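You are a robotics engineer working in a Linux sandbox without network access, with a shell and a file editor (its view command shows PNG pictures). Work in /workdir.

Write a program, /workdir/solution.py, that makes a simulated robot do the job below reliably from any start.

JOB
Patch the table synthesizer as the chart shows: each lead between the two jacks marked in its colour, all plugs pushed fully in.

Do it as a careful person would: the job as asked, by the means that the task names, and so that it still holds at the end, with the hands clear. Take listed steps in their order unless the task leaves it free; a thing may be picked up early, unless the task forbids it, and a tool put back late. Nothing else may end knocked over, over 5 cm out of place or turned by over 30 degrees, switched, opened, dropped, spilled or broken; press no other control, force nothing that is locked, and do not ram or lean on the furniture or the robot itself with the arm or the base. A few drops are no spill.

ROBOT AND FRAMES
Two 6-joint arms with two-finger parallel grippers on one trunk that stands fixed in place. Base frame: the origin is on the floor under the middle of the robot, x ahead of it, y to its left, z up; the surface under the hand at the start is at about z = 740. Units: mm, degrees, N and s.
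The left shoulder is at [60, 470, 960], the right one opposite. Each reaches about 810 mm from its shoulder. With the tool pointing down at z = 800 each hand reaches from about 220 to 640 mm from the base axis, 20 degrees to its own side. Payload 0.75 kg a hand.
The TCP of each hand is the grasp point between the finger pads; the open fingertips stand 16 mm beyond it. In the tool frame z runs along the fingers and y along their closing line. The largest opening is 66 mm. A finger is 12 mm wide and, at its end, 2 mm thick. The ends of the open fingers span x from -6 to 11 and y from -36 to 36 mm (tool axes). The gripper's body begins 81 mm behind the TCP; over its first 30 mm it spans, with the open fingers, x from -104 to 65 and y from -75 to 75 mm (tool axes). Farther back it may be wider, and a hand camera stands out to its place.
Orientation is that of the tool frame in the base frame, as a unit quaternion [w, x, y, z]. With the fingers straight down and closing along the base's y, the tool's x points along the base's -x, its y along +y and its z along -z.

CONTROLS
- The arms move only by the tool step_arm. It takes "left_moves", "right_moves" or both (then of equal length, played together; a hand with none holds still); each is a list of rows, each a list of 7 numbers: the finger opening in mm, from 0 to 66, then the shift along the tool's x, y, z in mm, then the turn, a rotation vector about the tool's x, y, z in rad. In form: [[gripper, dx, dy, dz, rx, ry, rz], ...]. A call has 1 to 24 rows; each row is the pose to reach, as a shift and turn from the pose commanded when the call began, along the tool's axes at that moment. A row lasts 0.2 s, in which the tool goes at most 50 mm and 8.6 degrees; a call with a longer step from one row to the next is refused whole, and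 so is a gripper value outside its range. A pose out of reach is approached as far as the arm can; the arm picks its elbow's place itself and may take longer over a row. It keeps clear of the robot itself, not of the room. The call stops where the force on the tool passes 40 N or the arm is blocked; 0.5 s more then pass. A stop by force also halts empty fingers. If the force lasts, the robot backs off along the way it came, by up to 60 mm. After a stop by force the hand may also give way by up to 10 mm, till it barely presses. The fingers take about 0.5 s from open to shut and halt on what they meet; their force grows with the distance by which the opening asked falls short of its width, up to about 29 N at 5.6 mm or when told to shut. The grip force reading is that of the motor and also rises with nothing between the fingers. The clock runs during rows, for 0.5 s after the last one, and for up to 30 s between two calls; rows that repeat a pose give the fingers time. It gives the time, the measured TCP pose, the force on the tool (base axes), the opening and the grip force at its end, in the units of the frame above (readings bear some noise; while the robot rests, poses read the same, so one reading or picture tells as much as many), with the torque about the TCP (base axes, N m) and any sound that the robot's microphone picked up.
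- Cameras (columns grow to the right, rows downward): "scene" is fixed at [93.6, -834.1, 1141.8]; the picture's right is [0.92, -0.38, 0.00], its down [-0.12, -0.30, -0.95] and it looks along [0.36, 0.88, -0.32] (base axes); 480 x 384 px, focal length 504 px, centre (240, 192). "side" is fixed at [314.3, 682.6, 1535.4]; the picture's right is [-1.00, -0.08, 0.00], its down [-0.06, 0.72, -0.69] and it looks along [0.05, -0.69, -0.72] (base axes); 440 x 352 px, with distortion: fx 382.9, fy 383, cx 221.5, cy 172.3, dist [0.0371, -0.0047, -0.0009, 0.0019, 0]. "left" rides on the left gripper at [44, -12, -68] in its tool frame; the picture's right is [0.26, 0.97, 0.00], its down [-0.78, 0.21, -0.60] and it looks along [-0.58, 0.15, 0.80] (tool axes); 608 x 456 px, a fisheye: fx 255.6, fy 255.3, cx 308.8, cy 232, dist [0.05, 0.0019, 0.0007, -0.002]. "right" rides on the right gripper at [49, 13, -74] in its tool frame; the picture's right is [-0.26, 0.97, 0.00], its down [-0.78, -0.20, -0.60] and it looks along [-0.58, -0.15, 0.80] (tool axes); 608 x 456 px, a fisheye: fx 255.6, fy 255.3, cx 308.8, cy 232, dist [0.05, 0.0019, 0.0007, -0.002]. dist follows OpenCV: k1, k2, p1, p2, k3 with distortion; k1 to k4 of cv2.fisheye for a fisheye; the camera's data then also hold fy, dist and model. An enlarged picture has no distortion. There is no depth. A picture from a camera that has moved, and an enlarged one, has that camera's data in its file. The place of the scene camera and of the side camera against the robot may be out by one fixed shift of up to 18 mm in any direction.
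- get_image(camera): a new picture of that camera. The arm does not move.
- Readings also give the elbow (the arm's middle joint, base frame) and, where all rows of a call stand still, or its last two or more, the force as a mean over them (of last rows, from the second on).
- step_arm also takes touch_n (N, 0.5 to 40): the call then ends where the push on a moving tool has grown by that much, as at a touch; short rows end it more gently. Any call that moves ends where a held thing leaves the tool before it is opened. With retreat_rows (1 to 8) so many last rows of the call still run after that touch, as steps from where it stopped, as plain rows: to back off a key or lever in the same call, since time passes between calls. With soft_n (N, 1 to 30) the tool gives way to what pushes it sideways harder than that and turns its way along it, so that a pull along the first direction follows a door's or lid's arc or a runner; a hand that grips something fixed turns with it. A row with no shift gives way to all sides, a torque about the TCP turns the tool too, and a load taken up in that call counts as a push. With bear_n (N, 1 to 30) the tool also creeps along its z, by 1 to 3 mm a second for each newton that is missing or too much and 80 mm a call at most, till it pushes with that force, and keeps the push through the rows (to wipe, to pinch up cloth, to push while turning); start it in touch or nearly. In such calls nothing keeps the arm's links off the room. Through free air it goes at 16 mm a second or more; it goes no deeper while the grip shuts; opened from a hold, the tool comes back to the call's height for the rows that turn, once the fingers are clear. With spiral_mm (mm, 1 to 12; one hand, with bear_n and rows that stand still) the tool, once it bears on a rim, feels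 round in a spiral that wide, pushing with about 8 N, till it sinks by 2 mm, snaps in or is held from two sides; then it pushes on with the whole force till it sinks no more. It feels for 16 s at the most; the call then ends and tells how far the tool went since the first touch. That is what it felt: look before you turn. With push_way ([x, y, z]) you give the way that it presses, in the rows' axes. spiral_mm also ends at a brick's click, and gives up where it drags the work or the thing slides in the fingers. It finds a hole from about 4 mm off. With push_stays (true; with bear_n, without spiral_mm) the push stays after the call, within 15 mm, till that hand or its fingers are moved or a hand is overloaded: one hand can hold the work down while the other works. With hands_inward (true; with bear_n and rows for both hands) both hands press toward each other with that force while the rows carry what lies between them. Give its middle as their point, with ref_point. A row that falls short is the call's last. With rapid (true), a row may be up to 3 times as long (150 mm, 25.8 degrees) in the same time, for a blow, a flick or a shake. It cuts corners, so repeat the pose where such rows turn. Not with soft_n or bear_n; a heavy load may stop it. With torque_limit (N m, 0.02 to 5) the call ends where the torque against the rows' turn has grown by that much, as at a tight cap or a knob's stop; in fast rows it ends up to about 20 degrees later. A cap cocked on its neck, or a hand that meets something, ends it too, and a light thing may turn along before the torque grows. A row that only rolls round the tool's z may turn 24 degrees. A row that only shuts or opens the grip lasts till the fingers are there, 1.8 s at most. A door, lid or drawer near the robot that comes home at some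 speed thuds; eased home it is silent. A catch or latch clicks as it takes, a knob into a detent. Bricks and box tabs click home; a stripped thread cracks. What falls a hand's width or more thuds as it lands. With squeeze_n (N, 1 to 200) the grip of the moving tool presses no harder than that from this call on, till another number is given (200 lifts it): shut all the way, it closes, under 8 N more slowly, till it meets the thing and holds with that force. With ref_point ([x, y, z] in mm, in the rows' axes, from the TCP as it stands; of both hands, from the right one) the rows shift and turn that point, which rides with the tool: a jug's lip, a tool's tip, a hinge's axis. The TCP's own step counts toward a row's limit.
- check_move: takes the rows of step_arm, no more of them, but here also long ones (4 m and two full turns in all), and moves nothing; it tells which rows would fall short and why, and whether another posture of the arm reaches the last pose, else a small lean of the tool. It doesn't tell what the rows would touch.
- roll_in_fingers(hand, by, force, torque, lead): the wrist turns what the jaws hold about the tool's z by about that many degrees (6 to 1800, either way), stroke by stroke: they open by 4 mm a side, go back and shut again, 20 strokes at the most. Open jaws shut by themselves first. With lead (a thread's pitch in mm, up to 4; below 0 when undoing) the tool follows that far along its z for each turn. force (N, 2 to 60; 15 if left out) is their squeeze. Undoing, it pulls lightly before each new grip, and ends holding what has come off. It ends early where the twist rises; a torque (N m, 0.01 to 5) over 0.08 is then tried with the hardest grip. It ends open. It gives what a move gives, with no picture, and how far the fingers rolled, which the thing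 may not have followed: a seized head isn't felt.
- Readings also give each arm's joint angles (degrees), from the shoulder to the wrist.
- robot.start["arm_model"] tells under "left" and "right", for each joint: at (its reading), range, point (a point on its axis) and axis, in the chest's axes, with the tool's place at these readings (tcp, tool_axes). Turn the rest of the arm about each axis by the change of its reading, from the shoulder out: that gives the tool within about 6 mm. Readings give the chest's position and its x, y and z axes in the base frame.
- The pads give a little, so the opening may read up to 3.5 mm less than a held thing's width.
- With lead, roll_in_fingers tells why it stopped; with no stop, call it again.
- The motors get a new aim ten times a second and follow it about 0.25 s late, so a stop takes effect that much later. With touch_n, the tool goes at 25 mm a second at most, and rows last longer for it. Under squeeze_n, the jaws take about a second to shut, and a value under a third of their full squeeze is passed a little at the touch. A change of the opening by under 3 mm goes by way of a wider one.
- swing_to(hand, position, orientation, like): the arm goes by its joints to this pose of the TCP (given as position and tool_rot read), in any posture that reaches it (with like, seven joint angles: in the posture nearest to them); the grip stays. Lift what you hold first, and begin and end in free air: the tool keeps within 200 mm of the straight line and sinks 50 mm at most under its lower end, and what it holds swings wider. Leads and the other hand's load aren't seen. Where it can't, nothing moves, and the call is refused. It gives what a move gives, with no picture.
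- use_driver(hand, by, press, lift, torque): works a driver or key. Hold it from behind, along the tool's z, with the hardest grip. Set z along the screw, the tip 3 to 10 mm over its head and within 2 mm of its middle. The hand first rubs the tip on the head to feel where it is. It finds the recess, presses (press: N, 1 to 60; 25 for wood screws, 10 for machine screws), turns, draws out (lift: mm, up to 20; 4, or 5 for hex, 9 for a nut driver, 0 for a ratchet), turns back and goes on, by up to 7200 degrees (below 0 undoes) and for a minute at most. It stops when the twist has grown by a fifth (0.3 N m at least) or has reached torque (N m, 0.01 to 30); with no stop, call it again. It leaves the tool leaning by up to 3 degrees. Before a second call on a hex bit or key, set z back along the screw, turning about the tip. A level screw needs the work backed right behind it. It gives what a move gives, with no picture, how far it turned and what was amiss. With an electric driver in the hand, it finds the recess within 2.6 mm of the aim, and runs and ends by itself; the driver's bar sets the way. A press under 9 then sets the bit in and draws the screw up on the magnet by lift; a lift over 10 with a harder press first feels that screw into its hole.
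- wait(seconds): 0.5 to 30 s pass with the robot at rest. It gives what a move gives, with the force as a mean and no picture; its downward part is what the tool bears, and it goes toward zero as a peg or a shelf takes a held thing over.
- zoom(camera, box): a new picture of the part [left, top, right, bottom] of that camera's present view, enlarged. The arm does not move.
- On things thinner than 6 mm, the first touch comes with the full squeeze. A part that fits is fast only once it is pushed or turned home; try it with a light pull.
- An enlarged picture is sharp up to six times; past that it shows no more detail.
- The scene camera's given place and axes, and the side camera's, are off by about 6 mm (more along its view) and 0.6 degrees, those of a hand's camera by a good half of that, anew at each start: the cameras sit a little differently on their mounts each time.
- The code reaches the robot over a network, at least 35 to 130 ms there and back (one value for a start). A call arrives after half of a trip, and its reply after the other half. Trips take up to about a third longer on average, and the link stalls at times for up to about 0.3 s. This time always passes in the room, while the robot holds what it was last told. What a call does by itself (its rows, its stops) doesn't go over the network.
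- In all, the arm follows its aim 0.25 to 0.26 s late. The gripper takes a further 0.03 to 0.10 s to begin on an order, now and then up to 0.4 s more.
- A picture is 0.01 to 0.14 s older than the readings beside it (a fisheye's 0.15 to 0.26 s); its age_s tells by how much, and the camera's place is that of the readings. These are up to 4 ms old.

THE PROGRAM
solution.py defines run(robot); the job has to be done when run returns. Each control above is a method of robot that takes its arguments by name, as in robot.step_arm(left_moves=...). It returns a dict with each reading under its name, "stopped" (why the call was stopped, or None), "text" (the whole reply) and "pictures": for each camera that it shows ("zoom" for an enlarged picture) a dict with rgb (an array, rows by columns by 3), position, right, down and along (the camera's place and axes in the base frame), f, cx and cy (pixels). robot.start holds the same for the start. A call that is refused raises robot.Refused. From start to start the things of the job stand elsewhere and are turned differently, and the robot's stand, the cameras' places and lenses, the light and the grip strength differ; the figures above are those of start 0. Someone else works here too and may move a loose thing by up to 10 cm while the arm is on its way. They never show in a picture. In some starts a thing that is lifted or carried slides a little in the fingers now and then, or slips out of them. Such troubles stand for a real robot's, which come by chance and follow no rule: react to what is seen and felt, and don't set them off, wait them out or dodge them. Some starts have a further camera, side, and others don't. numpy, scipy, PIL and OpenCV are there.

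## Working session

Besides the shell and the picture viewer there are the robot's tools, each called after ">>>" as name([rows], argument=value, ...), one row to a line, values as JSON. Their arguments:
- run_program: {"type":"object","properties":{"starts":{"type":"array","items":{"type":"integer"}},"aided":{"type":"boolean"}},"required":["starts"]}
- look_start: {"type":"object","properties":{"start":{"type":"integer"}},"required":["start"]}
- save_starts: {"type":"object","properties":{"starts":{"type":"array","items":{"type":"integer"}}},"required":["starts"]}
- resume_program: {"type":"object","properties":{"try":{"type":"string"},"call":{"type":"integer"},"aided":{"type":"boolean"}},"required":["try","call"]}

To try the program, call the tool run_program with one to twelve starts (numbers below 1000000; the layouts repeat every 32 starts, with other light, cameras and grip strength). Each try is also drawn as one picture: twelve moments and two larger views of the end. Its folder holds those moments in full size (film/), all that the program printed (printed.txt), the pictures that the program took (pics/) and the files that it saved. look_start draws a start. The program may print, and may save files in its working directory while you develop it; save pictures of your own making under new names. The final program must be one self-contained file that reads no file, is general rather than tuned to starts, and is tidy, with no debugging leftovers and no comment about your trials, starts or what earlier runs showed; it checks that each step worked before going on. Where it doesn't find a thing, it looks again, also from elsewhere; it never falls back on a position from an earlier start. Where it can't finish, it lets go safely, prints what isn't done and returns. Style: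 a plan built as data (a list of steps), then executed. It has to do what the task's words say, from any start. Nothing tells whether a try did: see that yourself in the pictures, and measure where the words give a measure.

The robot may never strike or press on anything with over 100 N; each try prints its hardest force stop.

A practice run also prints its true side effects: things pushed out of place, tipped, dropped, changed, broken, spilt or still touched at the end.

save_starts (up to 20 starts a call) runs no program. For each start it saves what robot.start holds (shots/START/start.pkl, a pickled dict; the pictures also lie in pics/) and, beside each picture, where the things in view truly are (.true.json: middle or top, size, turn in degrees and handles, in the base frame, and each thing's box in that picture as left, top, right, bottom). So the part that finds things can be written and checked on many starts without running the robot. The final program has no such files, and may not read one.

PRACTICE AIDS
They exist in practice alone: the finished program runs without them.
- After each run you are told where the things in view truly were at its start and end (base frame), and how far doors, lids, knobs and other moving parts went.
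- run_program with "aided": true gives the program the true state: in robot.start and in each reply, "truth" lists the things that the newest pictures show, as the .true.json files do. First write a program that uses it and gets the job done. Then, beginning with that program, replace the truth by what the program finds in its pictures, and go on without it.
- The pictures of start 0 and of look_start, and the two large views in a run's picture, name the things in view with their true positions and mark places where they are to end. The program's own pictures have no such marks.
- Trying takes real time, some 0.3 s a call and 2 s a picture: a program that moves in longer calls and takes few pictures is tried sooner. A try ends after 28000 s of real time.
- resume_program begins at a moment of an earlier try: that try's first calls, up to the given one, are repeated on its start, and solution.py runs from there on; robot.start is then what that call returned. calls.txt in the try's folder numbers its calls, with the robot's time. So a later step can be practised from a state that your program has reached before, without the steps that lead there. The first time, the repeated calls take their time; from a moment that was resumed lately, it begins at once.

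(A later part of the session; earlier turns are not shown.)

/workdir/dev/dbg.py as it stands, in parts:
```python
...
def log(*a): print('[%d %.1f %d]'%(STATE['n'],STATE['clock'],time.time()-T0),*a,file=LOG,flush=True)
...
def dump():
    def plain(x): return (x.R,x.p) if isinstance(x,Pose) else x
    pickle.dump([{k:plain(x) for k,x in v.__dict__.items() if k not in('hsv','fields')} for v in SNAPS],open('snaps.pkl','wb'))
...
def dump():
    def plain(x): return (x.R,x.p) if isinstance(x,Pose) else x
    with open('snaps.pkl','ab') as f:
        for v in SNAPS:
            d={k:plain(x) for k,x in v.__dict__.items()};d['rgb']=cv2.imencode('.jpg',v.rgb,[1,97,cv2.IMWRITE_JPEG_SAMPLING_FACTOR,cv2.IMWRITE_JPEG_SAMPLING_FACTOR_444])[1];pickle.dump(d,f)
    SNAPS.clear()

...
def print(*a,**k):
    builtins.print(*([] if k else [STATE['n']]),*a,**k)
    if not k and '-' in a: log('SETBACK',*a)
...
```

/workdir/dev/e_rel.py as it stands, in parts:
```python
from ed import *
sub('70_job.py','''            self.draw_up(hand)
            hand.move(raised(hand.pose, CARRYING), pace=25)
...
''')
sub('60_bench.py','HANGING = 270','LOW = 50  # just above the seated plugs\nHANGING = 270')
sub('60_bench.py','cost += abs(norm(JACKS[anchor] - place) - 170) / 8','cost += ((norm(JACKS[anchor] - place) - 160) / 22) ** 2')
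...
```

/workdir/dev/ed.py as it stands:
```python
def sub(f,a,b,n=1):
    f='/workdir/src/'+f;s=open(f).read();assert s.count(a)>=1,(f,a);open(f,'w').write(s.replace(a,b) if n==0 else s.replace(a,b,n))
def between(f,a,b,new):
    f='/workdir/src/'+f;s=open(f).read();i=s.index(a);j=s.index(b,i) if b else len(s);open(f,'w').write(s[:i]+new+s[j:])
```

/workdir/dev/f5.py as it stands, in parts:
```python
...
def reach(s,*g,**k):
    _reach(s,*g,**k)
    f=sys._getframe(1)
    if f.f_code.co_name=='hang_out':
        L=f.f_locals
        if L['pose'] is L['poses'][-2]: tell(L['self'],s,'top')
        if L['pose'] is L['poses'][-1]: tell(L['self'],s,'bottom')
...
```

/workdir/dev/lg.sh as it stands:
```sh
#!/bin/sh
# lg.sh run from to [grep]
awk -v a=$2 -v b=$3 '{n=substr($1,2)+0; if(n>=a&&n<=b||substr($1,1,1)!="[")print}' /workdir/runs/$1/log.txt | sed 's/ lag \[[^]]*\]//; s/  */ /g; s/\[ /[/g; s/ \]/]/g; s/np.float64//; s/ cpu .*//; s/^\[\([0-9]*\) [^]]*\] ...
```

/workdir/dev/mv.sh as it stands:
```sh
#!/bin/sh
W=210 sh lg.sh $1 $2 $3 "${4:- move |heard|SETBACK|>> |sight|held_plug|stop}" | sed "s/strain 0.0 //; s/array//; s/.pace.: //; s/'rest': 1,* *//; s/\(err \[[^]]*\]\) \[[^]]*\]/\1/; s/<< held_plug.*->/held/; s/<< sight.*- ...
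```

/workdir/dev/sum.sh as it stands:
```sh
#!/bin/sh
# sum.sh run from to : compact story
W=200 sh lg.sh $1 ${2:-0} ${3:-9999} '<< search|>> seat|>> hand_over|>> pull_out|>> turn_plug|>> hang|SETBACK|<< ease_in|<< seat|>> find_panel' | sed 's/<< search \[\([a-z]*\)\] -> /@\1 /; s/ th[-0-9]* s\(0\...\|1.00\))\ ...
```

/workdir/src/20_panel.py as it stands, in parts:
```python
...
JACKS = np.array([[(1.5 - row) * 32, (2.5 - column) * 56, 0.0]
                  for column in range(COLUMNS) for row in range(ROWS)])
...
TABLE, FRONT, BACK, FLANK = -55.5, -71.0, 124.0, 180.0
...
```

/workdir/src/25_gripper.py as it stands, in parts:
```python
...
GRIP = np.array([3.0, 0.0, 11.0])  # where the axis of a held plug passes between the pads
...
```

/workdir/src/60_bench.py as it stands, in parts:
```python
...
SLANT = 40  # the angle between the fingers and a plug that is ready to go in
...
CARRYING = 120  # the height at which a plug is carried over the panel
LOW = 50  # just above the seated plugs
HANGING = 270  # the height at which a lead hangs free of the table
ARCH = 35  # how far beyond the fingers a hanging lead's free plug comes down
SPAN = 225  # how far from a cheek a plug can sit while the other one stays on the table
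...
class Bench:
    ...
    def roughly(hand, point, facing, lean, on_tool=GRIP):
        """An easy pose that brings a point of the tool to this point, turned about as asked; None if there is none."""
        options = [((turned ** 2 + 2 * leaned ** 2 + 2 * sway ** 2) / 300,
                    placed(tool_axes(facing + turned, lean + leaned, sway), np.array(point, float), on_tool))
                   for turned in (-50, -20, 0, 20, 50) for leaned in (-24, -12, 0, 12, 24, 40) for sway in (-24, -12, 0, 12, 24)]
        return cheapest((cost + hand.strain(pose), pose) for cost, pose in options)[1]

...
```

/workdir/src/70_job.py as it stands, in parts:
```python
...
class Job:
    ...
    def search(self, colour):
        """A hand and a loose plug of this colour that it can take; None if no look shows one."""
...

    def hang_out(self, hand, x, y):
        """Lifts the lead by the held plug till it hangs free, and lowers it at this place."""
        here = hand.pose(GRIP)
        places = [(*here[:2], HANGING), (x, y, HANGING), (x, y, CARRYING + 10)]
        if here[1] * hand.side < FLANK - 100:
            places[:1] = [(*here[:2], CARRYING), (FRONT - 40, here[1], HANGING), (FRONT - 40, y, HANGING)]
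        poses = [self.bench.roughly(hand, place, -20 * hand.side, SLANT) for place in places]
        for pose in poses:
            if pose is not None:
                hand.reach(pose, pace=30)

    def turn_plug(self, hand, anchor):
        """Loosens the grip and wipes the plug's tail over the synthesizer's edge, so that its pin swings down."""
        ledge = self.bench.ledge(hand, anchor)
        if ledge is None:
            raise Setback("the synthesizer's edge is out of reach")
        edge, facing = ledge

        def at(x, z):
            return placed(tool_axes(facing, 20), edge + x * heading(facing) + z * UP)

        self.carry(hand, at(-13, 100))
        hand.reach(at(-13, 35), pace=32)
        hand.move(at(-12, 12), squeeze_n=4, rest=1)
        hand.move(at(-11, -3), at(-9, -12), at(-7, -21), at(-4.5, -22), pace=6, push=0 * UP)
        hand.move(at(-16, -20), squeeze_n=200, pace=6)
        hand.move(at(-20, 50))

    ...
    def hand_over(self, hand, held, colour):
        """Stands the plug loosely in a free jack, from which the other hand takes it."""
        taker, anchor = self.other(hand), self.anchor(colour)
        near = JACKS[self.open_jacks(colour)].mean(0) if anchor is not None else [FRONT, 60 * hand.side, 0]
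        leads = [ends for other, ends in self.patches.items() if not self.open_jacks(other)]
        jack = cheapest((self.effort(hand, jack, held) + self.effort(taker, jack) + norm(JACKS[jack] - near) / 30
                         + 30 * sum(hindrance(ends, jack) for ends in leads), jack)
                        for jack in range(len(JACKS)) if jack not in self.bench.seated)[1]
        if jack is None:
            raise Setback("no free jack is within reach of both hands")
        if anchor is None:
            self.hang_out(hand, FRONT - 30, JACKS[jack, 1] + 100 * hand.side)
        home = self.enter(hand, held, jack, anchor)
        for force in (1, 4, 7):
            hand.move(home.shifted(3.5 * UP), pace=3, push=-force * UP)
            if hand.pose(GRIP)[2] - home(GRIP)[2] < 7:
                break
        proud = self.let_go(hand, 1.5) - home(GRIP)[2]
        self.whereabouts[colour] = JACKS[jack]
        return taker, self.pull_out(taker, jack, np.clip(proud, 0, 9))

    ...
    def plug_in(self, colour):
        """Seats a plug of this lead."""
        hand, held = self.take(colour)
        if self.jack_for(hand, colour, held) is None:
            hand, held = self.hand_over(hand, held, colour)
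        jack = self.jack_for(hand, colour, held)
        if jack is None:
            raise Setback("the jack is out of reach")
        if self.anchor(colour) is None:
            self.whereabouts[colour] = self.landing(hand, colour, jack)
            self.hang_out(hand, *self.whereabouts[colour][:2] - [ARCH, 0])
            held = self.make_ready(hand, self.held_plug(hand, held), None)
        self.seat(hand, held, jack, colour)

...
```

```bash
cd /workdir/dev && cp -r ../src ../old/src11; sh sum.sh 031_start361; sh mv.sh 031_start361 385 425; tail -30 ../runs/031_start361/printed.txt | cut -c1-200
```

```text
0 FINDPANEL 19 FINDPANEL
44 @red [r, [-46 -273 -49] [0.07 1. -0.02] 0.89 turn 60 RELAY hang T 82 pull19l hang 103 seat0l th45 T OK
121 @red [l, [62 203 -43] [-0.87 0.28 -0.4] 0.93 turn 139 seat8l th39 T OK
156 @yellow [l, [31 280 -46] [-0.06 -0.97 -0.25] 0.86 turn hang 179 seat1l th45 T OK
198 @yellow [l, [-7.7 251 -47] [-0.79 0.58 -0.2] 0.91 turn 212 seat12l th40 T OK
230 @pink [l, [204 262 -48] [0.21 -0.97 -0.09] 0.90 turn hang 255 seat5l th39 T OK
273 @pink [l, [-4.9 216 -38] [-0.64 0.49 -0.59] 0.92 turn 288 seat3l th38 T OK
306 @green [r, [-124 -255 -48] [0.06 1. 0.06] 0.93 turn hang 330 seat9r th41 T OK
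348 @green [r, [30 -191 -33] [-0.18 -0.57 -0.8] 0.89 turn 365 RELAY T 378 pull7l 388 seat6l th41 T OK
404 @blue [l, [14 259 -48] [-0.93 0.35 -0.09] 0.93 turn 413 FINDPANEL 422 SETBACK patch blue - no plug shows between the fingers
457 @blue [l, [124 318 -48] [0.67 0.74 -0.09] 0.84 turn hang 480 seat11l th41 T OK
498 @blue [l, [-19 240 -48] [-0.41 0.91 0.06] 0.89 turn 515 seat16l th39 T OK
533 @purple [r, [65 -303 -47] [0.69 0.71 -0.13] 0.92 turn hang 556 seat17r th42 T OK
575 @purple [r, [2.1 -218 -44] [-0.81 -0.45 -0.38] 0.91 turn 589 seat7r th42 T OK
621 @black [l, [183 218 -48] [-0.72 -0.68 0.1] 0.66 turn 636 RELAY hang T 658 pull15r hang 679 seat20r th41 T OK
697 @black [r, [119 -242 -37] [0.15 -0.74 -0.66] 0.73 turn 714 seat19r th36 T OK
731 @orange [r, [-33 -278 -48] [0.4 0.91 0.12] 0.88 turn hang 754 seat21r th40 T OK
777 @orange [r, [14 -281 -34] [-0.21 -0.62 -0.75] 0.91 786 seat15r th39 T OK 
385 l move [-42 83 27] err [0.1 0.1 -0.1] F [0.6, -0.4, -3.0] gap 10 28 {3, push: ([0., 0., 2.]), squeeze_n: 200}
386 l move [-41 83 33] err [0.8 0.3 0.2] F [2.4, -3.3, -4.4] gap 10 27 {3, push: ([0., 0., 2.]), squeeze_n: 200}
387 l move [-42 83 56] err [0.5 -0. -1.9] F [0.1, 0.5, -3.0] gap 10 28 {15}
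388 held Plug([6. -0.2 7.1] [0.66 -0.01 0.76] th41 s0.62)
388 >> seat [l, Plug([6. -0.2 7.1] [0.66 -0.01 0.76] th41 s0.62), 6, green]
389 l move [-29 86 56] err [-0.8 0.4 -1.1] F [-0.5, -0.6, 1.9] gap 10 27 {32}
391 l move [-10 84 35] err [0.4 0.4 1.1] F [-2.8, 2.8, 0.4] gap 10 28 {15, }
393 held Plug([5.9 -0.2 7.] [0.66 -0.01 0.75] th41 s0.61)
394 l move [-10 83 30] err [0.4 -0.4 1.3] F [0.4, -0.3, 1.0] gap 10 28 {3}
395 l move [-11 83 23] err [-0.2 0. -1.2] F [-0.7, -1.6, 3.4] gap 10 28 {3, push: ([-0., -0., -2.])}
396 l move [-11 83 22] err [-0.1 0.1 -0.2] F [-3.1, 0.7, 4.9] gap 10 28 {3, push: ([0.52, -0.1 , -2.74])}
397 TEXT heard: snap
397 l move [-11 84 12] err [-0.1 0.4 0.6] F [-3.0, -0.2, 15] gap 10 27 {3, push: ([0, 0, -10])}
398 l move [-11 83 12] err [-0.1 -0.3 -0.] F [-5.4, -0.2, 5.6] gap 10 28 {push: ([0., 0., 0.])}
399 l move [-10 84 12] err [0. 0. 0.] F [0.6, -0.3, -0.3] gap 20 0.0 {opening: 21}
400 l move [-69 92 108] err [-0.3 1.6 -1.8] F [0.2, 0.4, -3.3] gap 20 0.0 {25}
401 >> plug_in [blue]
401 >> search [blue]
402 l move [35 292 141] err [-0.3 -0.8 -1.3] F [0.9, -1.4, 1.7] gap 65 0.0 {opening: 66}
404 >> pick [l, Plug([14 259 -48] [-0.93 0.35 -0.09] th-95 s0.93), blue]
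406 l move [6.9 258 -16] err [0.5 -0.3 -0.3] F [1.4, -0.8, 2.3] gap 31 0.1 {opening: 32}
407 sight Plug([14 260 -50] [-0.94 0.35 -0.01] th-91 s0.91)
408 l move [11 256 -31] err [-0.1 -1.4 -0.] F [-4.9, 1.9, 0.7] gap 20 0.1 {opening: 21, 12}
409 l move [14 256 -48] err [-0. -0.8 0.6] F [-6.9, 2.3, 6.5] gap 20 0.0 {8, push: ([0., 0., 0.])}
410 l move [15 256 -49] err [0. 0. 0.] F [-3.6, 1.5, 4.3] gap 10 28 {opening: 0, squeeze_n: 200}
411 l move [13 257 -17] err [-0.6 0.8 -3.6] F [2.3, 0.2, -3.1] gap 10 27 {20}
411 >> turn_plug [l, None]
412 l move [3.1 196 101] err [3.2 3.2 -2.] F [2.1, 0.4, -0.6] gap 10 27 {32}
413 >> find_panel [l]
414 l move [-58 57 179] err [7.4 11 -14] F [-0.5, 11, -8.5] gap 11 27 {}
416 l move [-1.4 191 104] err [-1.4 -1.3 1.3] F [1.3, -0.7, 2.1] gap 10 27 {}
417 l move [-0.3 192 37] err [-0.4 -0.5 -0.1] F [0.4, -0.8, 2.1] gap 10 28 {32}
418 l move [-0.6 191 13] err [-0.5 -0.3 -1.2] F [0.6, -0.5, 1.5] gap 11 5.2 {squeeze_n: 4, }
419 l move [-0.8 184 -19] err [-0.8 -0.3 -0.6] F [-2.7, 2.2, 2.8] gap 11 4.7 strain 0.4 {6, push: ([0., 0., 0.])}
420 l move [-0.2 194 -18] err [-0.2 -1.1 -1.7] F [4.3, -1.7, -3.0] gap 10 28 strain 0.5 {squeeze_n: 200, 6}
421 l move [-0.9 199 50] err [-0.9 -0.8 -2.4] F [0.1, 0.5, -3.9] gap 10 27 
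422 SETBACK patch blue - no plug shows between the fingers
423 >> recover [blue]
424 l move [-0.9 199 55] err [-0.1 -0.1 -1.1] F [-1.1, -0.7, -3.3] gap 10 27 {3, push: ([0., 0., 2.]), squeeze_n: 200}
425 l move [-1. 199 60] err [-0.1 -0.1 -1.] F [-0.1, 0.0, -3.4] gap 10 27 {3, push: ([0., 0., 2.]), squeeze_n: 200}
422 patch blue - no plug shows between the fingers
814 All leads are patched.
```

```bash
cd /workdir/dev && cat dbg.py; cat ../src/32_held.py; ls ../runs/031_start361
```

```text
# ---------------- development helpers
import pickle, time, sys, traceback
np.set_printoptions(precision=2,suppress=True,linewidth=200)
SNAPS=[];LOG=open('log.txt','w');T0=time.time();STATE={'clock':0,'n':0}
def log(*a): print('[%d %.1f %d]'%(STATE['n'],STATE['clock'],time.time()-T0),*a,file=LOG,flush=True)
class Spy:
    def __init__(s,r): s._r=r;s.start=r.start;s.Refused=r.Refused;STATE['robot']=s
    def __getattr__(s,k):
        def f(**kw):
            r=getattr(s._r,k)(**kw);STATE['n']+=1;STATE['clock']=r.get('clock',STATE['clock'])
            if 'truth' in r: STATE['truth']=r['truth']
            ex=[l for l in r['text'].split('\n') if not l.startswith(('clock','left_','right_','chest','left joints','right joints'))]
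            if ex and k not in('zoom','get_image'): log('   TEXT',' | '.join(ex))
            return r
        return f
_move=Hand.move
def move(s,*g,**kw):
    ok=_move(s,*g,**kw);e=g[-1].twist_to(s.pose) if g else np.zeros(6)
    log(s.name[0],'move',s.pose(GRIP).round(1),'err',e[:3].round(1),np.degrees(e[3:]).round(1),'F',s.reply[s.name+'_wrist_force'],'gap',s.gap,s.reply[s.name+'_finger_force'],'strain %.1f'%s.strain(s.pose),kw or '')
    return ok
Hand.move=move
_pic=Hand.picture
def picture(s,*a,**kw):
    v=_pic(s,*a,**kw);v.n=STATE['n'];v.hand=s.name;v.gap=s.gap;v.tool=s.pose;v.mount=s.mount;v.tag=STATE.get('tag');v.by=sys._getframe(1).f_code.co_name;SNAPS.append(v);return v
Hand.picture=picture
_tb=Hand.take_bearings
def take_bearings(s,v,j,sh):
    g=v.pose;ok=_tb(s,v,j,sh);e=g.twist_to(v.pose);st=s.calibration.state
    log(s.name[0],'bearings',ok,e[:3].round(1),np.degrees(e[3:]),sh,'panel',st[:3].round(1),np.degrees(st[3]).round(2));return ok
Hand.take_bearings=take_bearings
def watch(cal,X,size,cam='scene'):
    r=STATE['robot'];v=View(r.start['pictures'][cam]);X=cal.panel(cal.state)(X);u=v.project(X);h=size/2*v.focal[0]/norm(X-v.pose.p)
    H,W=v.rgb.shape[:2]
    try: r.zoom(camera=cam,box=[int(x) for x in (max(0,u[0]-h*1.25),max(0,u[1]-h),min(W,u[0]+h*1.25),min(H,u[1]+h))])
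    except r.Refused as e: log('refused',e)
def dump():
    def plain(x): return (x.R,x.p) if isinstance(x,Pose) else x
    pickle.dump([{k:plain(x) for k,x in v.__dict__.items() if k not in('hsv','fields')} for v in SNAPS],open('snaps.pkl','wb'))
def fmt(x):
    if isinstance(x,Plug): return 'Plug(%s %s th%.0f s%.2f)'%(x.middle.round(1),x.axis,slant_of(x),x.support)
    if isinstance(x,Hand): return x.name[0]
    if isinstance(x,Pose): return 'Pose(%s z%s)'%(x.p.round(),x.R[:,2])
    if isinstance(x,(list,tuple)): return '['+', '.join(map(fmt,x))+']'
    if isinstance(x,View) or isinstance(x,np.ndarray) and x.size>50: return ''
    if isinstance(x,float): return '%.1f'%x
    return str(x)
def trace(cls,*names,enter=False):
    for n in names:
        def w(f,n=n):
            def g(s,*a,**k):
                if enter: log('>>',n,fmt(a))
                t=time.process_time();r=f(s,*a,**k);log('<<',n,fmt(a),'->',fmt(r),'cpu %.2f'%(time.process_time()-t));return r
            return g
        setattr(cls,n,w(getattr(cls,n)))
trace(Job,'plug_in','search','pick','turn_plug','seat','hand_over','pull_out','hang_out','recover','find_panel','inspect',enter=True)
trace(Job,'close_up','draw_up','held_plug','ease_in','heights_of_plugs','order','sight');trace(Bench,'grasp','ledge');trace(Hand,'sight_fingertips')
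def dump():
    def plain(x): return (x.R,x.p) if isinstance(x,Pose) else x
    with open('snaps.pkl','ab') as f:
        for v in SNAPS:
            d={k:plain(x) for k,x in v.__dict__.items()};d['rgb']=cv2.imencode('.jpg',v.rgb,[1,97,cv2.IMWRITE_JPEG_SAMPLING_FACTOR,cv2.IMWRITE_JPEG_SAMPLING_FACTOR_444])[1];pickle.dump(d,f)
    SNAPS.clear()

CALLS=open('calls.pkl','wb')
_play=Hand.play
def play(s,aims,options):
    q0=s.angles;ok=_play(s,aims,options)
    pickle.dump(dict(n=STATE['n'],hand=s.name,q0=q0,q=s.angles,aims=np.array([s.linkage.joints(a) for a in aims]),options=options,opening=s.opening,tag=STATE.get('tag'),by=sys._getframe(3).f_code.co_name,
        reply={k:v for k,v in s.reply.items() if k not in('pictures','truth')}),CALLS);CALLS.flush();return ok
Hand.play=play

def wrap(n,before=None,after=None):
    f=getattr(Job,n)
    def g(s,*a,**k):
        if before: before(s,*a)
        r=f(s,*a,**k)
        if after: after(s,*a)
        return r
    g.__name__=n;setattr(Job,n,g)
def _w(s,*a):
    if WATCH: watch(s.calibration,[0,0,0],520)
    dump()
wrap('plug_in',lambda s,c:STATE.update(tag=c),_w);wrap('recover',_w);wrap('inspect',lambda s:STATE.update(tag='inspect'),_w)
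wrap('order',lambda s:log(s.whereabouts,s.sureness,s.crossings))
import builtins
def print(*a,**k):
    builtins.print(*([] if k else [STATE['n']]),*a,**k)
    if not k and '-' in a: log('SETBACK',*a)
_run=run
def run(robot):
    try: _run(Spy(robot))
    except Exception: log(traceback.format_exc());print('EXC')
    dump()
WATCH=1
def sharpness(view, pairs, tolerance, faint=0.1):
    """How clearly the picture has an edge within so many mm of each outline, from 0 to 1. A faint one counts half."""
    points, outward = pairs[..., 0, :], (pairs[..., 1, :] - pairs[..., 0, :]) * tolerance
    image = cv2.GaussianBlur(np.sqrt(np.float32(view.rgb) / 255), (0, 0), 0.7 * np.median(norm(outward[0])))
    change = norm(sample(image, points + outward) - sample(image, points - outward))
    return np.mean(change / (change + faint), -1)


def plug_by_edges(view, field, expected, seen):
    """The loose plug, near one of these two, that suits the picture's edges best; None unless the field fills it."""
    def score(values, tolerance):
        sunk = np.maximum(TABLE + RADIUS - 1.5 - values[:, 2], 0)
        return sharpness(view, fine_outline(view, *plug_of(values)), tolerance, 0.05) - unrest(*plug_of(values)) - 0.03 * sunk

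    def refined(guess):
        mean = [*guess.middle, np.arctan2(guess.axis[1], guess.axis[0]), -np.arcsin(guess.axis[2])]
        return evolve(score, scatter(mean, np.array([3, 3, 5, 0.15, 0.3]), 1500), np.geomspace(1.2, 0.15, 13), 400)

    tail, head = view.on_level(view.project(seen.at([-BODY, BODY])), ground_under(seen.middle) + RADIUS)
    lying = [Plug((head + tail) / 2, axis) for axis in (head - tail, tail - head)]
    values, support = max(map(refined, [expected, seen, *lying]), key=lambda fit: fit[1])
    plug = Plug(*plug_of(values), support)
    inside = sample(field, view.project(plug.at(np.linspace(-10, 10, 60)) + scatter(np.zeros(3), 2.5, 60)))
    return plug if np.nan_to_num(inside, nan=0.5).mean() > 0.5 else None


def slant_of(held):
    return np.degrees(np.arctan2(held.axis[0], held.axis[2]))


def find_held_plug(view, mount, expected, doubt):
    """The plug between the fingers, in tool axes, if it lies within about `doubt` degrees of the one expected."""
    view = copy.copy(view)
    view.pose = mount
    slant = np.radians(slant_of(expected))
    off, _, along = (expected.middle - HINGE) @ about_y(slant)
    mean = np.array([along, off, 0, slant, 0])
    spread = np.array([min(0.3 * doubt, 5), min(0.2 * doubt, 2), 0.4, np.radians(doubt), 0.02])

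    def unpack(values):
        along, off, aside, angle, wobble = np.moveaxis(values, -1, 0)
        sin, cos = np.sin(angle), np.cos(angle)
        middle = HINGE + np.stack([along * sin + off * cos, aside, along * cos - off * sin], -1)
        return middle, np.stack([sin, wobble, cos], -1)

    def score(guesses, tolerance):
        oddness = norm((guesses - mean) / spread) ** 2
        return sharpness(view, fine_outline(view, *unpack(guesses)), tolerance) - 0.002 * oddness

    values, support = evolve(score, scatter(mean, spread, 3000), np.geomspace(0.6, 0.1, 11), 500)
    return Plug(*unpack(values), support)


calls.pkl
calls.txt
film
film.png
log.txt
pics
printed.txt
snaps.pkl
solution.py
```

```bash
cd /workdir/dev && PYTHONPATH=. python3 - <<'E'
from ed import *
between('70_job.py','    def hang_out(','    def turn_plug(','''    def hang_out(self, hand, place):
        """Lifts the lead by the held plug till it hangs free, takes it round the synthesizer and lowers it at this place."""
        here, corner = hand.pose(GRIP)[:2], LANES * [1, hand.side]
        beside = [point[1] * hand.side > FLANK and point[0] > FRONT for point in (here, place)]
        start, end = (np.where([aside, not aside], point, corner) for aside, point in zip(beside, (here, place)))
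        way = [(here, CARRYING), (start, CARRYING + 30), (start, HANGING), *[(corner, HANGING)] * (beside[0] != beside[1]),
               (end, HANGING), (place, HANGING - 90), (place, CARRYING + 10)]
        for point, height in way:
            pose = self.bench.roughly(hand, (*point, height), -20 * hand.side, SLANT)
            if pose is not None:
                hand.reach(pose, pace=16)

''')
sub('70_job.py','self.hang_out(hand, FRONT - 30, JACKS[jack, 1] + 100 * hand.side)','self.hang_out(hand, np.array([FRONT - 30, JACKS[jack, 1] + 100 * hand.side]))')
sub('70_job.py','self.hang_out(hand, *self.whereabouts[colour][:2] - [ARCH, 0])','self.hang_out(hand, self.whereabouts[colour][:2] - [ARCH, 0])')
sub('60_bench.py','HANGING = 270  # the height at which a lead hangs free of the table\n','HANGING = 310  # the height at which a lead hangs clear above the panel\nLANES = np.array([FRONT - 70, FLANK + 105])  # the x and the y along which a hanging lead passes the synthesizer\n')
sub('70_job.py','*[(corner, HANGING)] * (beside[0] != beside[1])','*[(corner, HANGING)] * int(beside[0] != beside[1])')
E
cat t_mock.py; cat t_eff.py | head -30
```

```text
# kinematic dry run with perception stubbed
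import os,sys,pickle,numpy as np
os.makedirs('/tmp/mock',exist_ok=True);os.chdir('/tmp/mock')
G={};exec(compile(open('/workdir/solution.py').read(),'/workdir/solution.py','exec'),G);globals().update({k:v for k,v in G.items() if k not in('print',)})
G['WATCH']=0;G['dump']=lambda:None
S=pickle.load(open('/workdir/shots/2/start.pkl','rb'))
class R:
    class Refused(Exception): pass
    def __init__(s):
        s.start=S;s.r={k:v for k,v in S.items()};s.r['text']='snap'
    def step_arm(s,**k):
        for h in('left','right'):
            if h+'_moves' in k:
                rows=np.array(k[h+'_moves']);assert len(rows)<=24
                d=np.diff(np.r_[np.zeros((1,7)),rows],axis=0);assert norm(d[:,1:4]).max()<=50
                P=Pose(Rotation.from_quat(np.roll(s.r[h+'_tool_rot'],-1)).as_matrix(),s.r[h+'_position'])@Pose(turn(rows[-1,4:]),rows[-1,1:4])
                s.r[h+'_tool_rot']=np.roll(Rotation.from_matrix(P.R).as_quat(),1);s.r[h+'_position']=P.p;s.r[h+'_finger_gap']=max(rows[-1,0],10.6);s.r['clock']+=.2*len(rows)+.7
        return dict(s.r)
    def get_image(s,camera): return S
    def zoom(s,camera,box): return {'text':'','pictures':{'zoom':S['pictures'][camera]}}
PAT=dict(red=(0,8),yellow=(1,12),pink=(3,5),green=(6,9),blue=(11,16),purple=(7,17),black=(19,20),orange=(15,21))
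AT=dict(blue=(-35,250),yellow=(40,280),black=(100,250),pink=(195,210),green=(-60,-260),red=(0,-240),orange=(60,-280),purple=(170,-270))
Linkage.lags=lambda s,q:np.zeros((2,6));Linkage.give=lambda s,q,f:0*q
Hand.take_bearings=lambda *a:True;Hand.sight_fingertips=lambda s:(1,s.mount.inverse()(GRIP))
Job.held_plug=lambda s,h,e:held_at(float(rng.uniform(34,47)));Job.sight=lambda s,h,p,c:p;Job.survey=lambda s,h:None
def rc(s): s.patches=PAT
Job.read_chart=rc
G['standing_in']=lambda v,f,j,h:np.exp(-h**2)
def search(s,c):
    a=s.anchor(c)
    if a is None: p=Plug([*AT[c],-49],[0,-np.sign(AT[c][1]),0])
    else:
        w=s.whereabouts[c];sd=np.sign(w[1]);p=Plug([w[0],sd*205,-33],[0,sd*.6,-.8])
    h=s.hands[int(p.middle[1]<0)];s.look(h,*LOOKS[1],opening=66);return h,p
Job.search=search
_f=Bench.facing;_i=Job.__init__
def facing(s,h,held,j,a=None):
    r=_f(s,h,held,j,a)
    if sys._getframe(1).f_code.co_name in('enter','pull_out'): OUT.append('%d%s%s(%.0f)'%(j,h.name[0],r[1],r[0]))
    return r
Bench.facing=facing
def init(s,r): _i(s,r);s.calibration.state[:4]=PAN
Job.__init__=init
rng=np.random.default_rng(0)
for PAN in eval(sys.argv[1]):
    OUT=[];r=R();G['run'](r);print(PAN,'%.0f s'%r.r['clock'],*OUT)
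import os,sys,pickle,numpy as np,glob
G={};exec(''.join(open(f).read() for f in sorted(glob.glob('/workdir/src/[0-8]*.py'))),G);globals().update(G)
S=pickle.load(open('/workdir/shots/2/start.pkl','rb'))
class R: start=S
j=Job(R)
for pan in [(493.7,14.8,796.4,3.85),(497,17.9,796,3.2),(500.7,7.4,795.6,3.55),(492.3,-44.6,796,9.3),(470,0,796,3),(450,0,796,5),(450,-30,796,0)]:
    j.calibration.state[:4]=*pan[:3],np.radians(pan[3])
    print(pan)
    for h,jk in((0,16),(1,16),(0,12),(1,12),(1,8),(1,0)):
        print('  ',j.hands[h],jk,['%d:%.1f/%s'%(s,*j.bench.facing(j.hands[h],held_at(s),jk)) for s in (32,35,38,40,42,44,47,50)])
```

```bash
cd /workdir/dev && cat > t_lane.py <<'E'
import os,sys,pickle,numpy as np,glob,re
G={};exec(''.join(open(f).read() for f in sorted(glob.glob('/workdir/src/[0-8]*.py'))),G);globals().update(G)
S=pickle.load(open('/workdir/shots/2/start.pkl','rb'))
class R: start=S
j=Job(R)
pans={}
for f in sorted(glob.glob('/workdir/runs/0[23]*/log.txt')):
    st=int(re.search(r'start(\d+)',f)[1])%32
    m=re.findall(r'bearings True.*panel \[(.*)\] (\S+)',open(f).read())
    if len(m)>8: pans[st]=[*map(float,m[8][0].split()),float(m[8][1])]
pickle.dump(pans,open('pans.pkl','wb'))
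A=np.array(list(pans.values()));print(len(A),A.min(0),A.max(0))
sel=[pans[k] for k in {*np.array(list(pans))[np.r_[A.argmin(0),A.argmax(0)]]}]
for pan in sel:
    j.calibration.state[:4]=*pan[:3],np.radians(pan[3]);print(pan)
    for h in j.hands:
        out=[]
        for p in [(100,285,150),(100,285,310),(45,285,310),(-25,285,310),(-141,285,310),(-141,130,310),(-141,0,310),(-141,-84,310),(-141,0,150),(-141,130,150),(45,240,220),(-101,100,220)]:
            q=j.bench.roughly(h,np.array(p)*[1,h.side,1],-20*h.side,SLANT)
            if q is None: out.append('NONE');continue
            y=q.R[:,1];fac=np.degrees(np.arctan2(-y[0],y[1]))*h.side;z=q.R[:,2]
            out.append('%4.0f/%2.0f/%3.0f'%(fac,np.degrees(np.arccos(-z[2])),np.degrees(np.arcsin(y[2]))*h.side))
        print('  ',h.name[0],*out)
E
python3 t_lane.py
```

```text
32 [372.9  -87.6  794.7   -8.05] [506.1 117.4 796.7  11.2]
[372.9, -35.9, 795.8, -1.55]
   l  -20/40/  0  -20/40/  0  -20/40/  0  -20/40/  0  -20/40/  0  -20/40/  0  -20/40/  0  -20/41/-12  -20/40/  0  -20/40/  0  -20/40/  0  -20/40/  0
   r  -20/28/ -0  -20/40/ -0  -20/40/ -0  -20/40/ -0  -20/40/ -0  -20/40/ -0  -20/40/ -0  -20/40/ -0  -20/40/ -0  -20/40/ -0  -20/40/ -0  -20/40/ -0
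[460.5, 117.4, 796.1, -0.23]
   l  -20/40/  0  -20/40/  0  -20/40/  0  -20/40/  0  -20/40/  0  -20/40/  0  -20/40/  0  -20/40/  0  -20/40/  0  -20/40/  0  -20/40/  0  -20/40/  0
   r  -20/40/ -0  -20/40/ -0  -20/40/ -0  -20/40/ -0  -20/40/ -0  -20/40/ -0  -20/53/-12  -40/66/-24  -20/40/ -0  -20/40/ -0  -20/40/ -0  -20/40/ -0
[506.1, -2.7, 796.1, 8.56]
   l  -20/40/  0  -20/40/  0  -20/40/  0  -20/40/  0  -20/40/  0  -20/40/  0  -20/40/  0  -40/52/  0  -20/40/  0  -20/40/  0  -20/40/  0  -20/40/  0
   r  -20/40/ -0  -20/40/ -0  -20/40/ -0  -20/40/ -0  -20/40/ -0  -20/40/ -0  -20/40/ -0  -20/40/ -0  -20/40/ -0  -20/40/ -0  -20/40/ -0  -20/40/ -0
[466.5, -46.7, 795.6, 11.2]
   l  -20/40/  0  -20/40/  0  -20/40/  0  -20/40/  0  -20/40/  0  -20/40/  0  -20/41/-12  -40/56/-24  -20/40/  0  -20/40/  0  -20/40/  0  -20/40/  0
   r  -20/40/ -0  -20/40/ -0  -20/40/ -0  -20/40/ -0  -20/40/ -0  -20/40/ -0  -20/40/ -0  -20/40/ -0  -20/40/ -0  -20/40/ -0  -20/40/ -0  -20/40/ -0
[374.3, 12.8, 794.7, -2.4]
   l  -20/28/  0  -20/40/  0  -20/40/  0  -20/40/  0  -20/40/  0  -20/40/  0  -20/40/  0  -20/40/  0  -20/40/  0  -20/40/  0  -20/40/  0  -20/40/  0
   r  -20/28/ -0  -20/40/ -0  -20/40/ -0  -20/40/ -0  -20/40/ -0  -20/40/ -0  -20/40/ -0  -20/41/-12  -20/40/ -0  -20/40/ -0  -20/40/ -0  -20/40/ -0
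[433.3, 109.0, 796.7, 5.35]
   l  -20/28/  0  -20/40/  0  -20/40/  0  -20/40/  0  -20/40/  0  -20/40/  0  -20/40/  0  -20/40/  0  -20/40/  0  -20/40/  0  -20/40/  0  -20/40/  0
   r  -20/40/ -0  -20/40/ -0  -20/40/ -0  -20/40/ -0  -20/40/ -0  -20/40/ -0  -20/41/-12  -40/53/-12  -20/40/ -0  -20/40/ -0  -20/40/ -0  -20/40/ -0
[455.6, -87.6, 795.8, -1.04]
   l  -20/40/  0  -20/40/  0  -20/40/  0  -20/40/  0  -20/40/  0  -20/40/  0  -20/41/-12  -40/53/-12  -20/40/  0  -20/40/  0  -20/40/  0  -20/40/  0
   r  -20/40/ -0  -20/40/ -0  -20/40/ -0  -20/40/ -0  -20/40/ -0  -20/40/ -0  -20/40/ -0  -20/40/ -0  -20/40/ -0  -20/40/ -0  -20/40/ -0  -20/40/ -0
[478.7, -84.2, 795.2, -8.05]
   l  -20/40/  0  -20/40/  0  -20/40/  0  -20/40/  0  -20/40/  0  -20/40/  0  -20/40/  0  -40/52/  0  -20/40/  0  -20/40/  0  -20/40/  0  -20/40/  0
   r  -20/28/ -0  -20/40/ -0  -20/40/ -0  -20/40/ -0  -20/40/ -0  -20/40/ -0  -20/40/ -0  -20/40/ -0  -20/40/ -0  -20/40/ -0  -20/40/ -0  -20/40/ -0
```

```bash
cd /workdir/dev && ls; ls ../runs | sed 's/_.*//' | uniq -c | tr '\n' ' '; sh sum.sh 031_start347 600 1000; sed -n 705,730p ../runs/031_start347/calls.txt | cut -c1-150
```

```text
an1.py
cal.pkl
cal1.py
cal2.py
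cal3.py
cl.py
dbg.py
e1.py
e2.py
e3.py
e4.py
e_ceil.py
e_ceil2.py
e_common.py
e_far.py
e_rel.py
ed.py
f1.py
f2.py
f3.py
f4.py
f5.py
fing.pkl
fing.py
fing2.py
fld.py
geo0.py
hv.py
kfit.py
kin0.py
lagfit.py
lagfit2.py
lagfit3.py
lagfit4.py
lg.sh
lib0.py
load.py
mk.sh
mont.py
mv.sh
pans.pkl
parse.py
r1.py
show.py
st_16.py
st_cost.py
st_land.py
st_relay.py
st_seat.py
st_short.py
st_strad.py
st_strain.py
sum.sh
t2.py
t3.py
t4.py
t5.py
t6.py
t7.py
t_bias.py
t_bk2.py
t_bk3.py
t_bk4.py
t_bk5.py
t_bk6.py
t_bk7.py
t_bk8.py
t_bk9.py
t_black.py
t_cast.py
t_cast2.py
t_ceil.py
t_chart0.py
t_chart1.py
t_chart2.py
t_chart3.py
t_cmp.py
t_col.py
t_col2.py
t_cross.py
t_cross0.py
t_edge.py
t_eff.py
t_far.py
t_far2.py
t_find.py
t_glare.py
t_insp.py
t_insp2.py
t_lane.py
t_lay.py
t_mock.py
t_ord.py
t_p.py
t_reg.py
t_replay.py
t_replay2.py
t_search.py
t_sight.py
t_sight2.py
t_sight3.py
t_sv.py
t_sv2.py
t_tips.py
t_wide.py
wat.py
      1 002       1 004       1 005       1 006       6 007       4 008       4 009       4 010       3 011       4 012       1 013       4 014      12 015       4 016       1 017       4 018       4 020       8 021       8 022      12 026       8 027      12 028       8 029      12 030       4 031 T 615 pull15r hang 635 seat20r th38 T OK
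659 @black [r, [-29 -200 -47] [-0.96 -0.23 -0.17] 0.79 turn 675 seat19r th34 T OK
692 @orange [r, [88 -239 -47] [-0.04 0.99 -0.16] 0.94 turn hang 715 seat21r th42 T T T 770 SETBACK patch orange - the plug would not snap home
799 @orange [r, [1.9 -255 -48] [-0.45 0.89 -0.11] 0.84 turn hang 823 seat21r th41 T T T 879 SETBACK patch orange - the plug would not snap home
906 @orange [r, [43 -256 -43] [-0.64 -0.66 -0.41] 0.93 turn hang 929 seat21r th37 T T T 987 SETBACK patch orange - the plug would not snap home 
705 860.2 s step_arm
706 861.3 s step_arm
707 861.4 s zoom
708 864.3 s step_arm
709 865.7 s step_arm
710 865.8 s get_image
711 866.0 s zoom
712 867.6 s step_arm
713 867.7 s get_image
714 867.8 s zoom
715 867.9 s zoom
716 870.5 s step_arm
717 870.7 s get_image
718 870.8 s get_image
719 871.0 s zoom
720 872.6 s step_arm
721 872.7 s get_image
722 872.9 s zoom
723 874.1 s step_arm
724 875.1 s step_arm
725 876.0 s step_arm
726 877.4 s step_arm
727 878.4 s step_arm
728 879.4 s step_arm
729 880.4 s step_arm
730 881.4 s step_arm
```

```bash
cd /workdir/dev && cat r1.py; cat f1.py f2.py f3.py | head -60; sh mv.sh 031_start347 712 745; W=200 sh lg.sh 031_start347 712 722 bearings
```

```text
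def run(robot):
    import numpy as np
    st=robot.start
    cams=['scene','side']
    for hand in ('left','right'):
        p=np.array(st[hand+'_position'])
        if abs(p[1])<350: break
    for cam in cams:
        try: v=View(robot.get_image(camera=cam)['pictures'][cam])
        except Exception as e: continue
        X=p+[-40,0,30];u=v.project(X);h=140*v.focal[0]/norm(X-v.pose.p)
        H,W=v.rgb.shape[:2]
        robot.zoom(camera=cam,box=[int(x) for x in (max(0,u[0]-h*1.25),max(0,u[1]-h),min(W,u[0]+h*1.25),min(H,u[1]+h))])
    robot.get_image(camera=hand)
CH={'red':(0,8),'yellow':(1,12),'pink':(3,5),'green':(6,9),'blue':(11,16),'purple':(7,17),'black':(19,20),'orange':(15,21)}
def experiment(robot):
    job=Job(robot);L,R=job.hands;job.chart=CH;job.moved=set()
    job.nearest={c:L if c in('yellow','pink','blue','black') else R for c in CH}
    for h in (L,R):
        job.calibrate(h);log('seen',h.seen,h.mount.p,job.calibration.state[:4])
        STATE['tag']='chart'
        job.travel(h,job.bench.outlook(h,(250,0,50),-12*h.side,48,380),opening=66,height=0);v=h.picture();h.take_bearings(v);h.picture([250,0,50],200)
        STATE['tag']=None
    for c in list(CH)[:N]:
        STATE['tag']=c;fails=0
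        while job.open_jacks(c) and fails<3:
            try: job.plug_in(c)
            except Setback as e: log('SETBACK',e);print(c,e);fails+=1;job.recover()
            watch(job.calibration,[0,0,0],520);dump()
    print(job.bench.seated)
    for h in (L,R): job.park(h)
def run(robot):
    try: experiment(Spy(robot))
    except Exception: log(traceback.format_exc());print('EXC')
    dump()
N=2
def DEBUG_WATCH(job):
    if WATCH: watch(job.calibration,[0,150*job.active.side,110],560)
def experiment(robot):
    job=Job(robot);L,R=job.hands
    for h in (L,R): job.calibrate(h);job.survey(h)
    log(job.whereabouts,job.sureness,job.crossings)
    job.read_chart();log(job.order(),job.calibration.state[:4],job.bench.chart.p)
    for c in job.order():
        STATE['tag']=c;fails=0;n=0
        while job.open_jacks(c) and fails<3 and n<5 and STATE['clock']<LIMIT:
            n+=1
            try: job.plug_in(c)
            except Setback as e: log('SETBACK',e);print(STATE['n'],c,e);fails+=1;watch(job.calibration,[0,0,0],520);job.recover(c)
            watch(job.calibration,[0,0,0],520);dump()
    print('missing',[(c,job.open_jacks(c)) for c in job.patches if job.open_jacks(c)])
    STATE['tag']='inspect'
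    for h in (L,R):
        for lk in ((0,70,0,20,330),(0,70,-20,50,330)):
            h.take_bearings(job.look(h,*lk,opening=66));h.take_bearings(h.picture(np.array([0,70*h.side,10]),190))
    for h in (L,R): job.park(h)
def run(robot):
    try: experiment(Spy(robot))
    except Exception: log(traceback.format_exc());print('EXC')
    dump()
LIMIT=1000;WATCH=1
def experiment(robot):
    job=Job(robot);L,R=job.hands
    for h in (L,R):
        job.calibrate(h)
        STATE['tag']='survey'
        job.look(h,50,340,90,0,330,TABLE,opening=66,height=0)
        for x in (-45,145): h.picture(np.array([x,330*h.side,TABLE]),np.array([220,190]))
        STATE['tag']=None
    job.read_chart();print({k:tuple(map(int,v)) for k,v in job.patches.items()})
def run(robot):
    try: experiment(Spy(robot))
    except Exception: log(traceback.format_exc());print('EXC')
    dump()
712 r move [-15 -241 131] err [-0.8 -1.1 1.3] F [-0.3, 0.2, 1.6] gap 10 24 {30}
715 held Plug([5.9 -0. 7.3] [0.67 -0.01 0.75] th42 s0.57)
715 >> seat [r, Plug([5.9 -0. 7.3] [0.67 -0.01 0.75] th42 s0.57), 21, orange]
716 r move [2.3 -141 58] err [-0.5 0.3 0.7] F [-1.0, 0.1, 0.7] gap 10 25 {32}
720 r move [21 -140 33] err [0.6 -0.8 -0.8] F [-3.3, -2.3, 1.1] gap 10 25 {15, }
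722 held Plug([5.9 -0.1 7.1] [0.72 0. 0.69] th46 s0.61)
723 r move [22 -139 29] err [1.2 -0.3 0.6] F [0.1, 0.6, 1.4] gap 10 24 strain 0.1 {3}
724 r move [20 -139 24] err [-0.4 0.4 -0.7] F [0.7, -0.8, 3.9] gap 10 25 strain 0.6 {3, push: ([-0., -0., -2.])}
725 r move [19 -139 23] err [-0.9 0.1 -0.6] F [-1.1, 0.2, 3.4] gap 10 24 strain 0.6 {3, push: ([0.38, -0.39, -2.74])}
726 r move [21 -138 15] err [0.1 0.7 3.] F [-4.4, -3.1, 15] gap 10 25 strain 2.0 {3, push: ([0, 0, -10])}
727 r move [21 -138 15] err [0.4 0.6 2.6] F [-2.9, -1.0, 17] gap 10 24 strain 2.1 {3, push: ([0, 0, -15])}
728 r move [20 -139 15] err [-0.6 -0.4 -5.2] F [5.1, 2.5, -9.0] gap 10 25 strain 1.3 {3, push: ([0., 0., 2.]), squeeze_n: 200}
729 r move [20 -139 17] err [-0.4 -0.5 -4.1] F [-0.6, 0.8, -7.2] gap 10 25 strain 1.0 {3, push: ([0., 0., 6.]), squeeze_n: 200}
730 r move [25 -136 32] err [3.7 2.6 9.] F [0.6, 0.3, -2.7] gap 10 24 strain 1.0 {3, push: ([2.46, -0.43, 10]), squeeze_n: 200}
731 r move [21 -138 54] err [0.1 0.5 -0.9] F [2.8, 1.3, -3.4] gap 10 25 {15}
732 r move [20 -138 120] err [-0.6 0.3 0.3] F [-0.7, 0.2, -2.4] gap 10 25 {25}
733 held Plug([5.8 0. 6.7] [0.75 -0.01 0.66] th49 s0.64)
734 r move [33 -127 59] err [0.7 -0. 0.9] F [0.5, 0.7, 2.2] gap 10 25 {32}
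738 r move [22 -141 33] err [1. -1.1 -1.3] F [-0.2, 0.0, 1.2] gap 10 24 {15, }
740 held Plug([5.8 0.1 6.6] [0.75 -0.01 0.66] th49 s0.60)
741 r move [21 -140 29] err [0.2 0.1 0.4] F [-2.7, -1.9, 1.4] gap 10 24 {3}
742 r move [21 -140 23] err [-0.1 0. -1.4] F [0.5, 0.0, 3.2] gap 10 25 {3, push: ([-0., -0., -2.])}
743 r move [21 -140 22] err [-0.2 -0. -0.7] F [-0.9, 0.4, 4.9] gap 10 25 {3, push: ([0.42, 0.22, -2.74])}
744 r move [21 -140 15] err [0.1 0.3 3.] F [-3.9, -2.8, 16] gap 10 25 {3, push: ([0, 0, -10])}
745 r move [22 -140 14] err [0.8 0.5 2.5] F [-3.3, -2.7, 19] gap 10 24 {3, push: ([0, 0, -15])}
717 r bearings True [0.1 -0.1 0.3] [0.03 -0.06 0.08] (0.5, 1.5) panel [477.7 -84.1 795.5] -8.11
721 r bearings True [-0.1 -0. -0.] [-0.02 0.01 -0.05] (0.5, 1.5) panel [477.7 -84.1 795.5] -8.09
```

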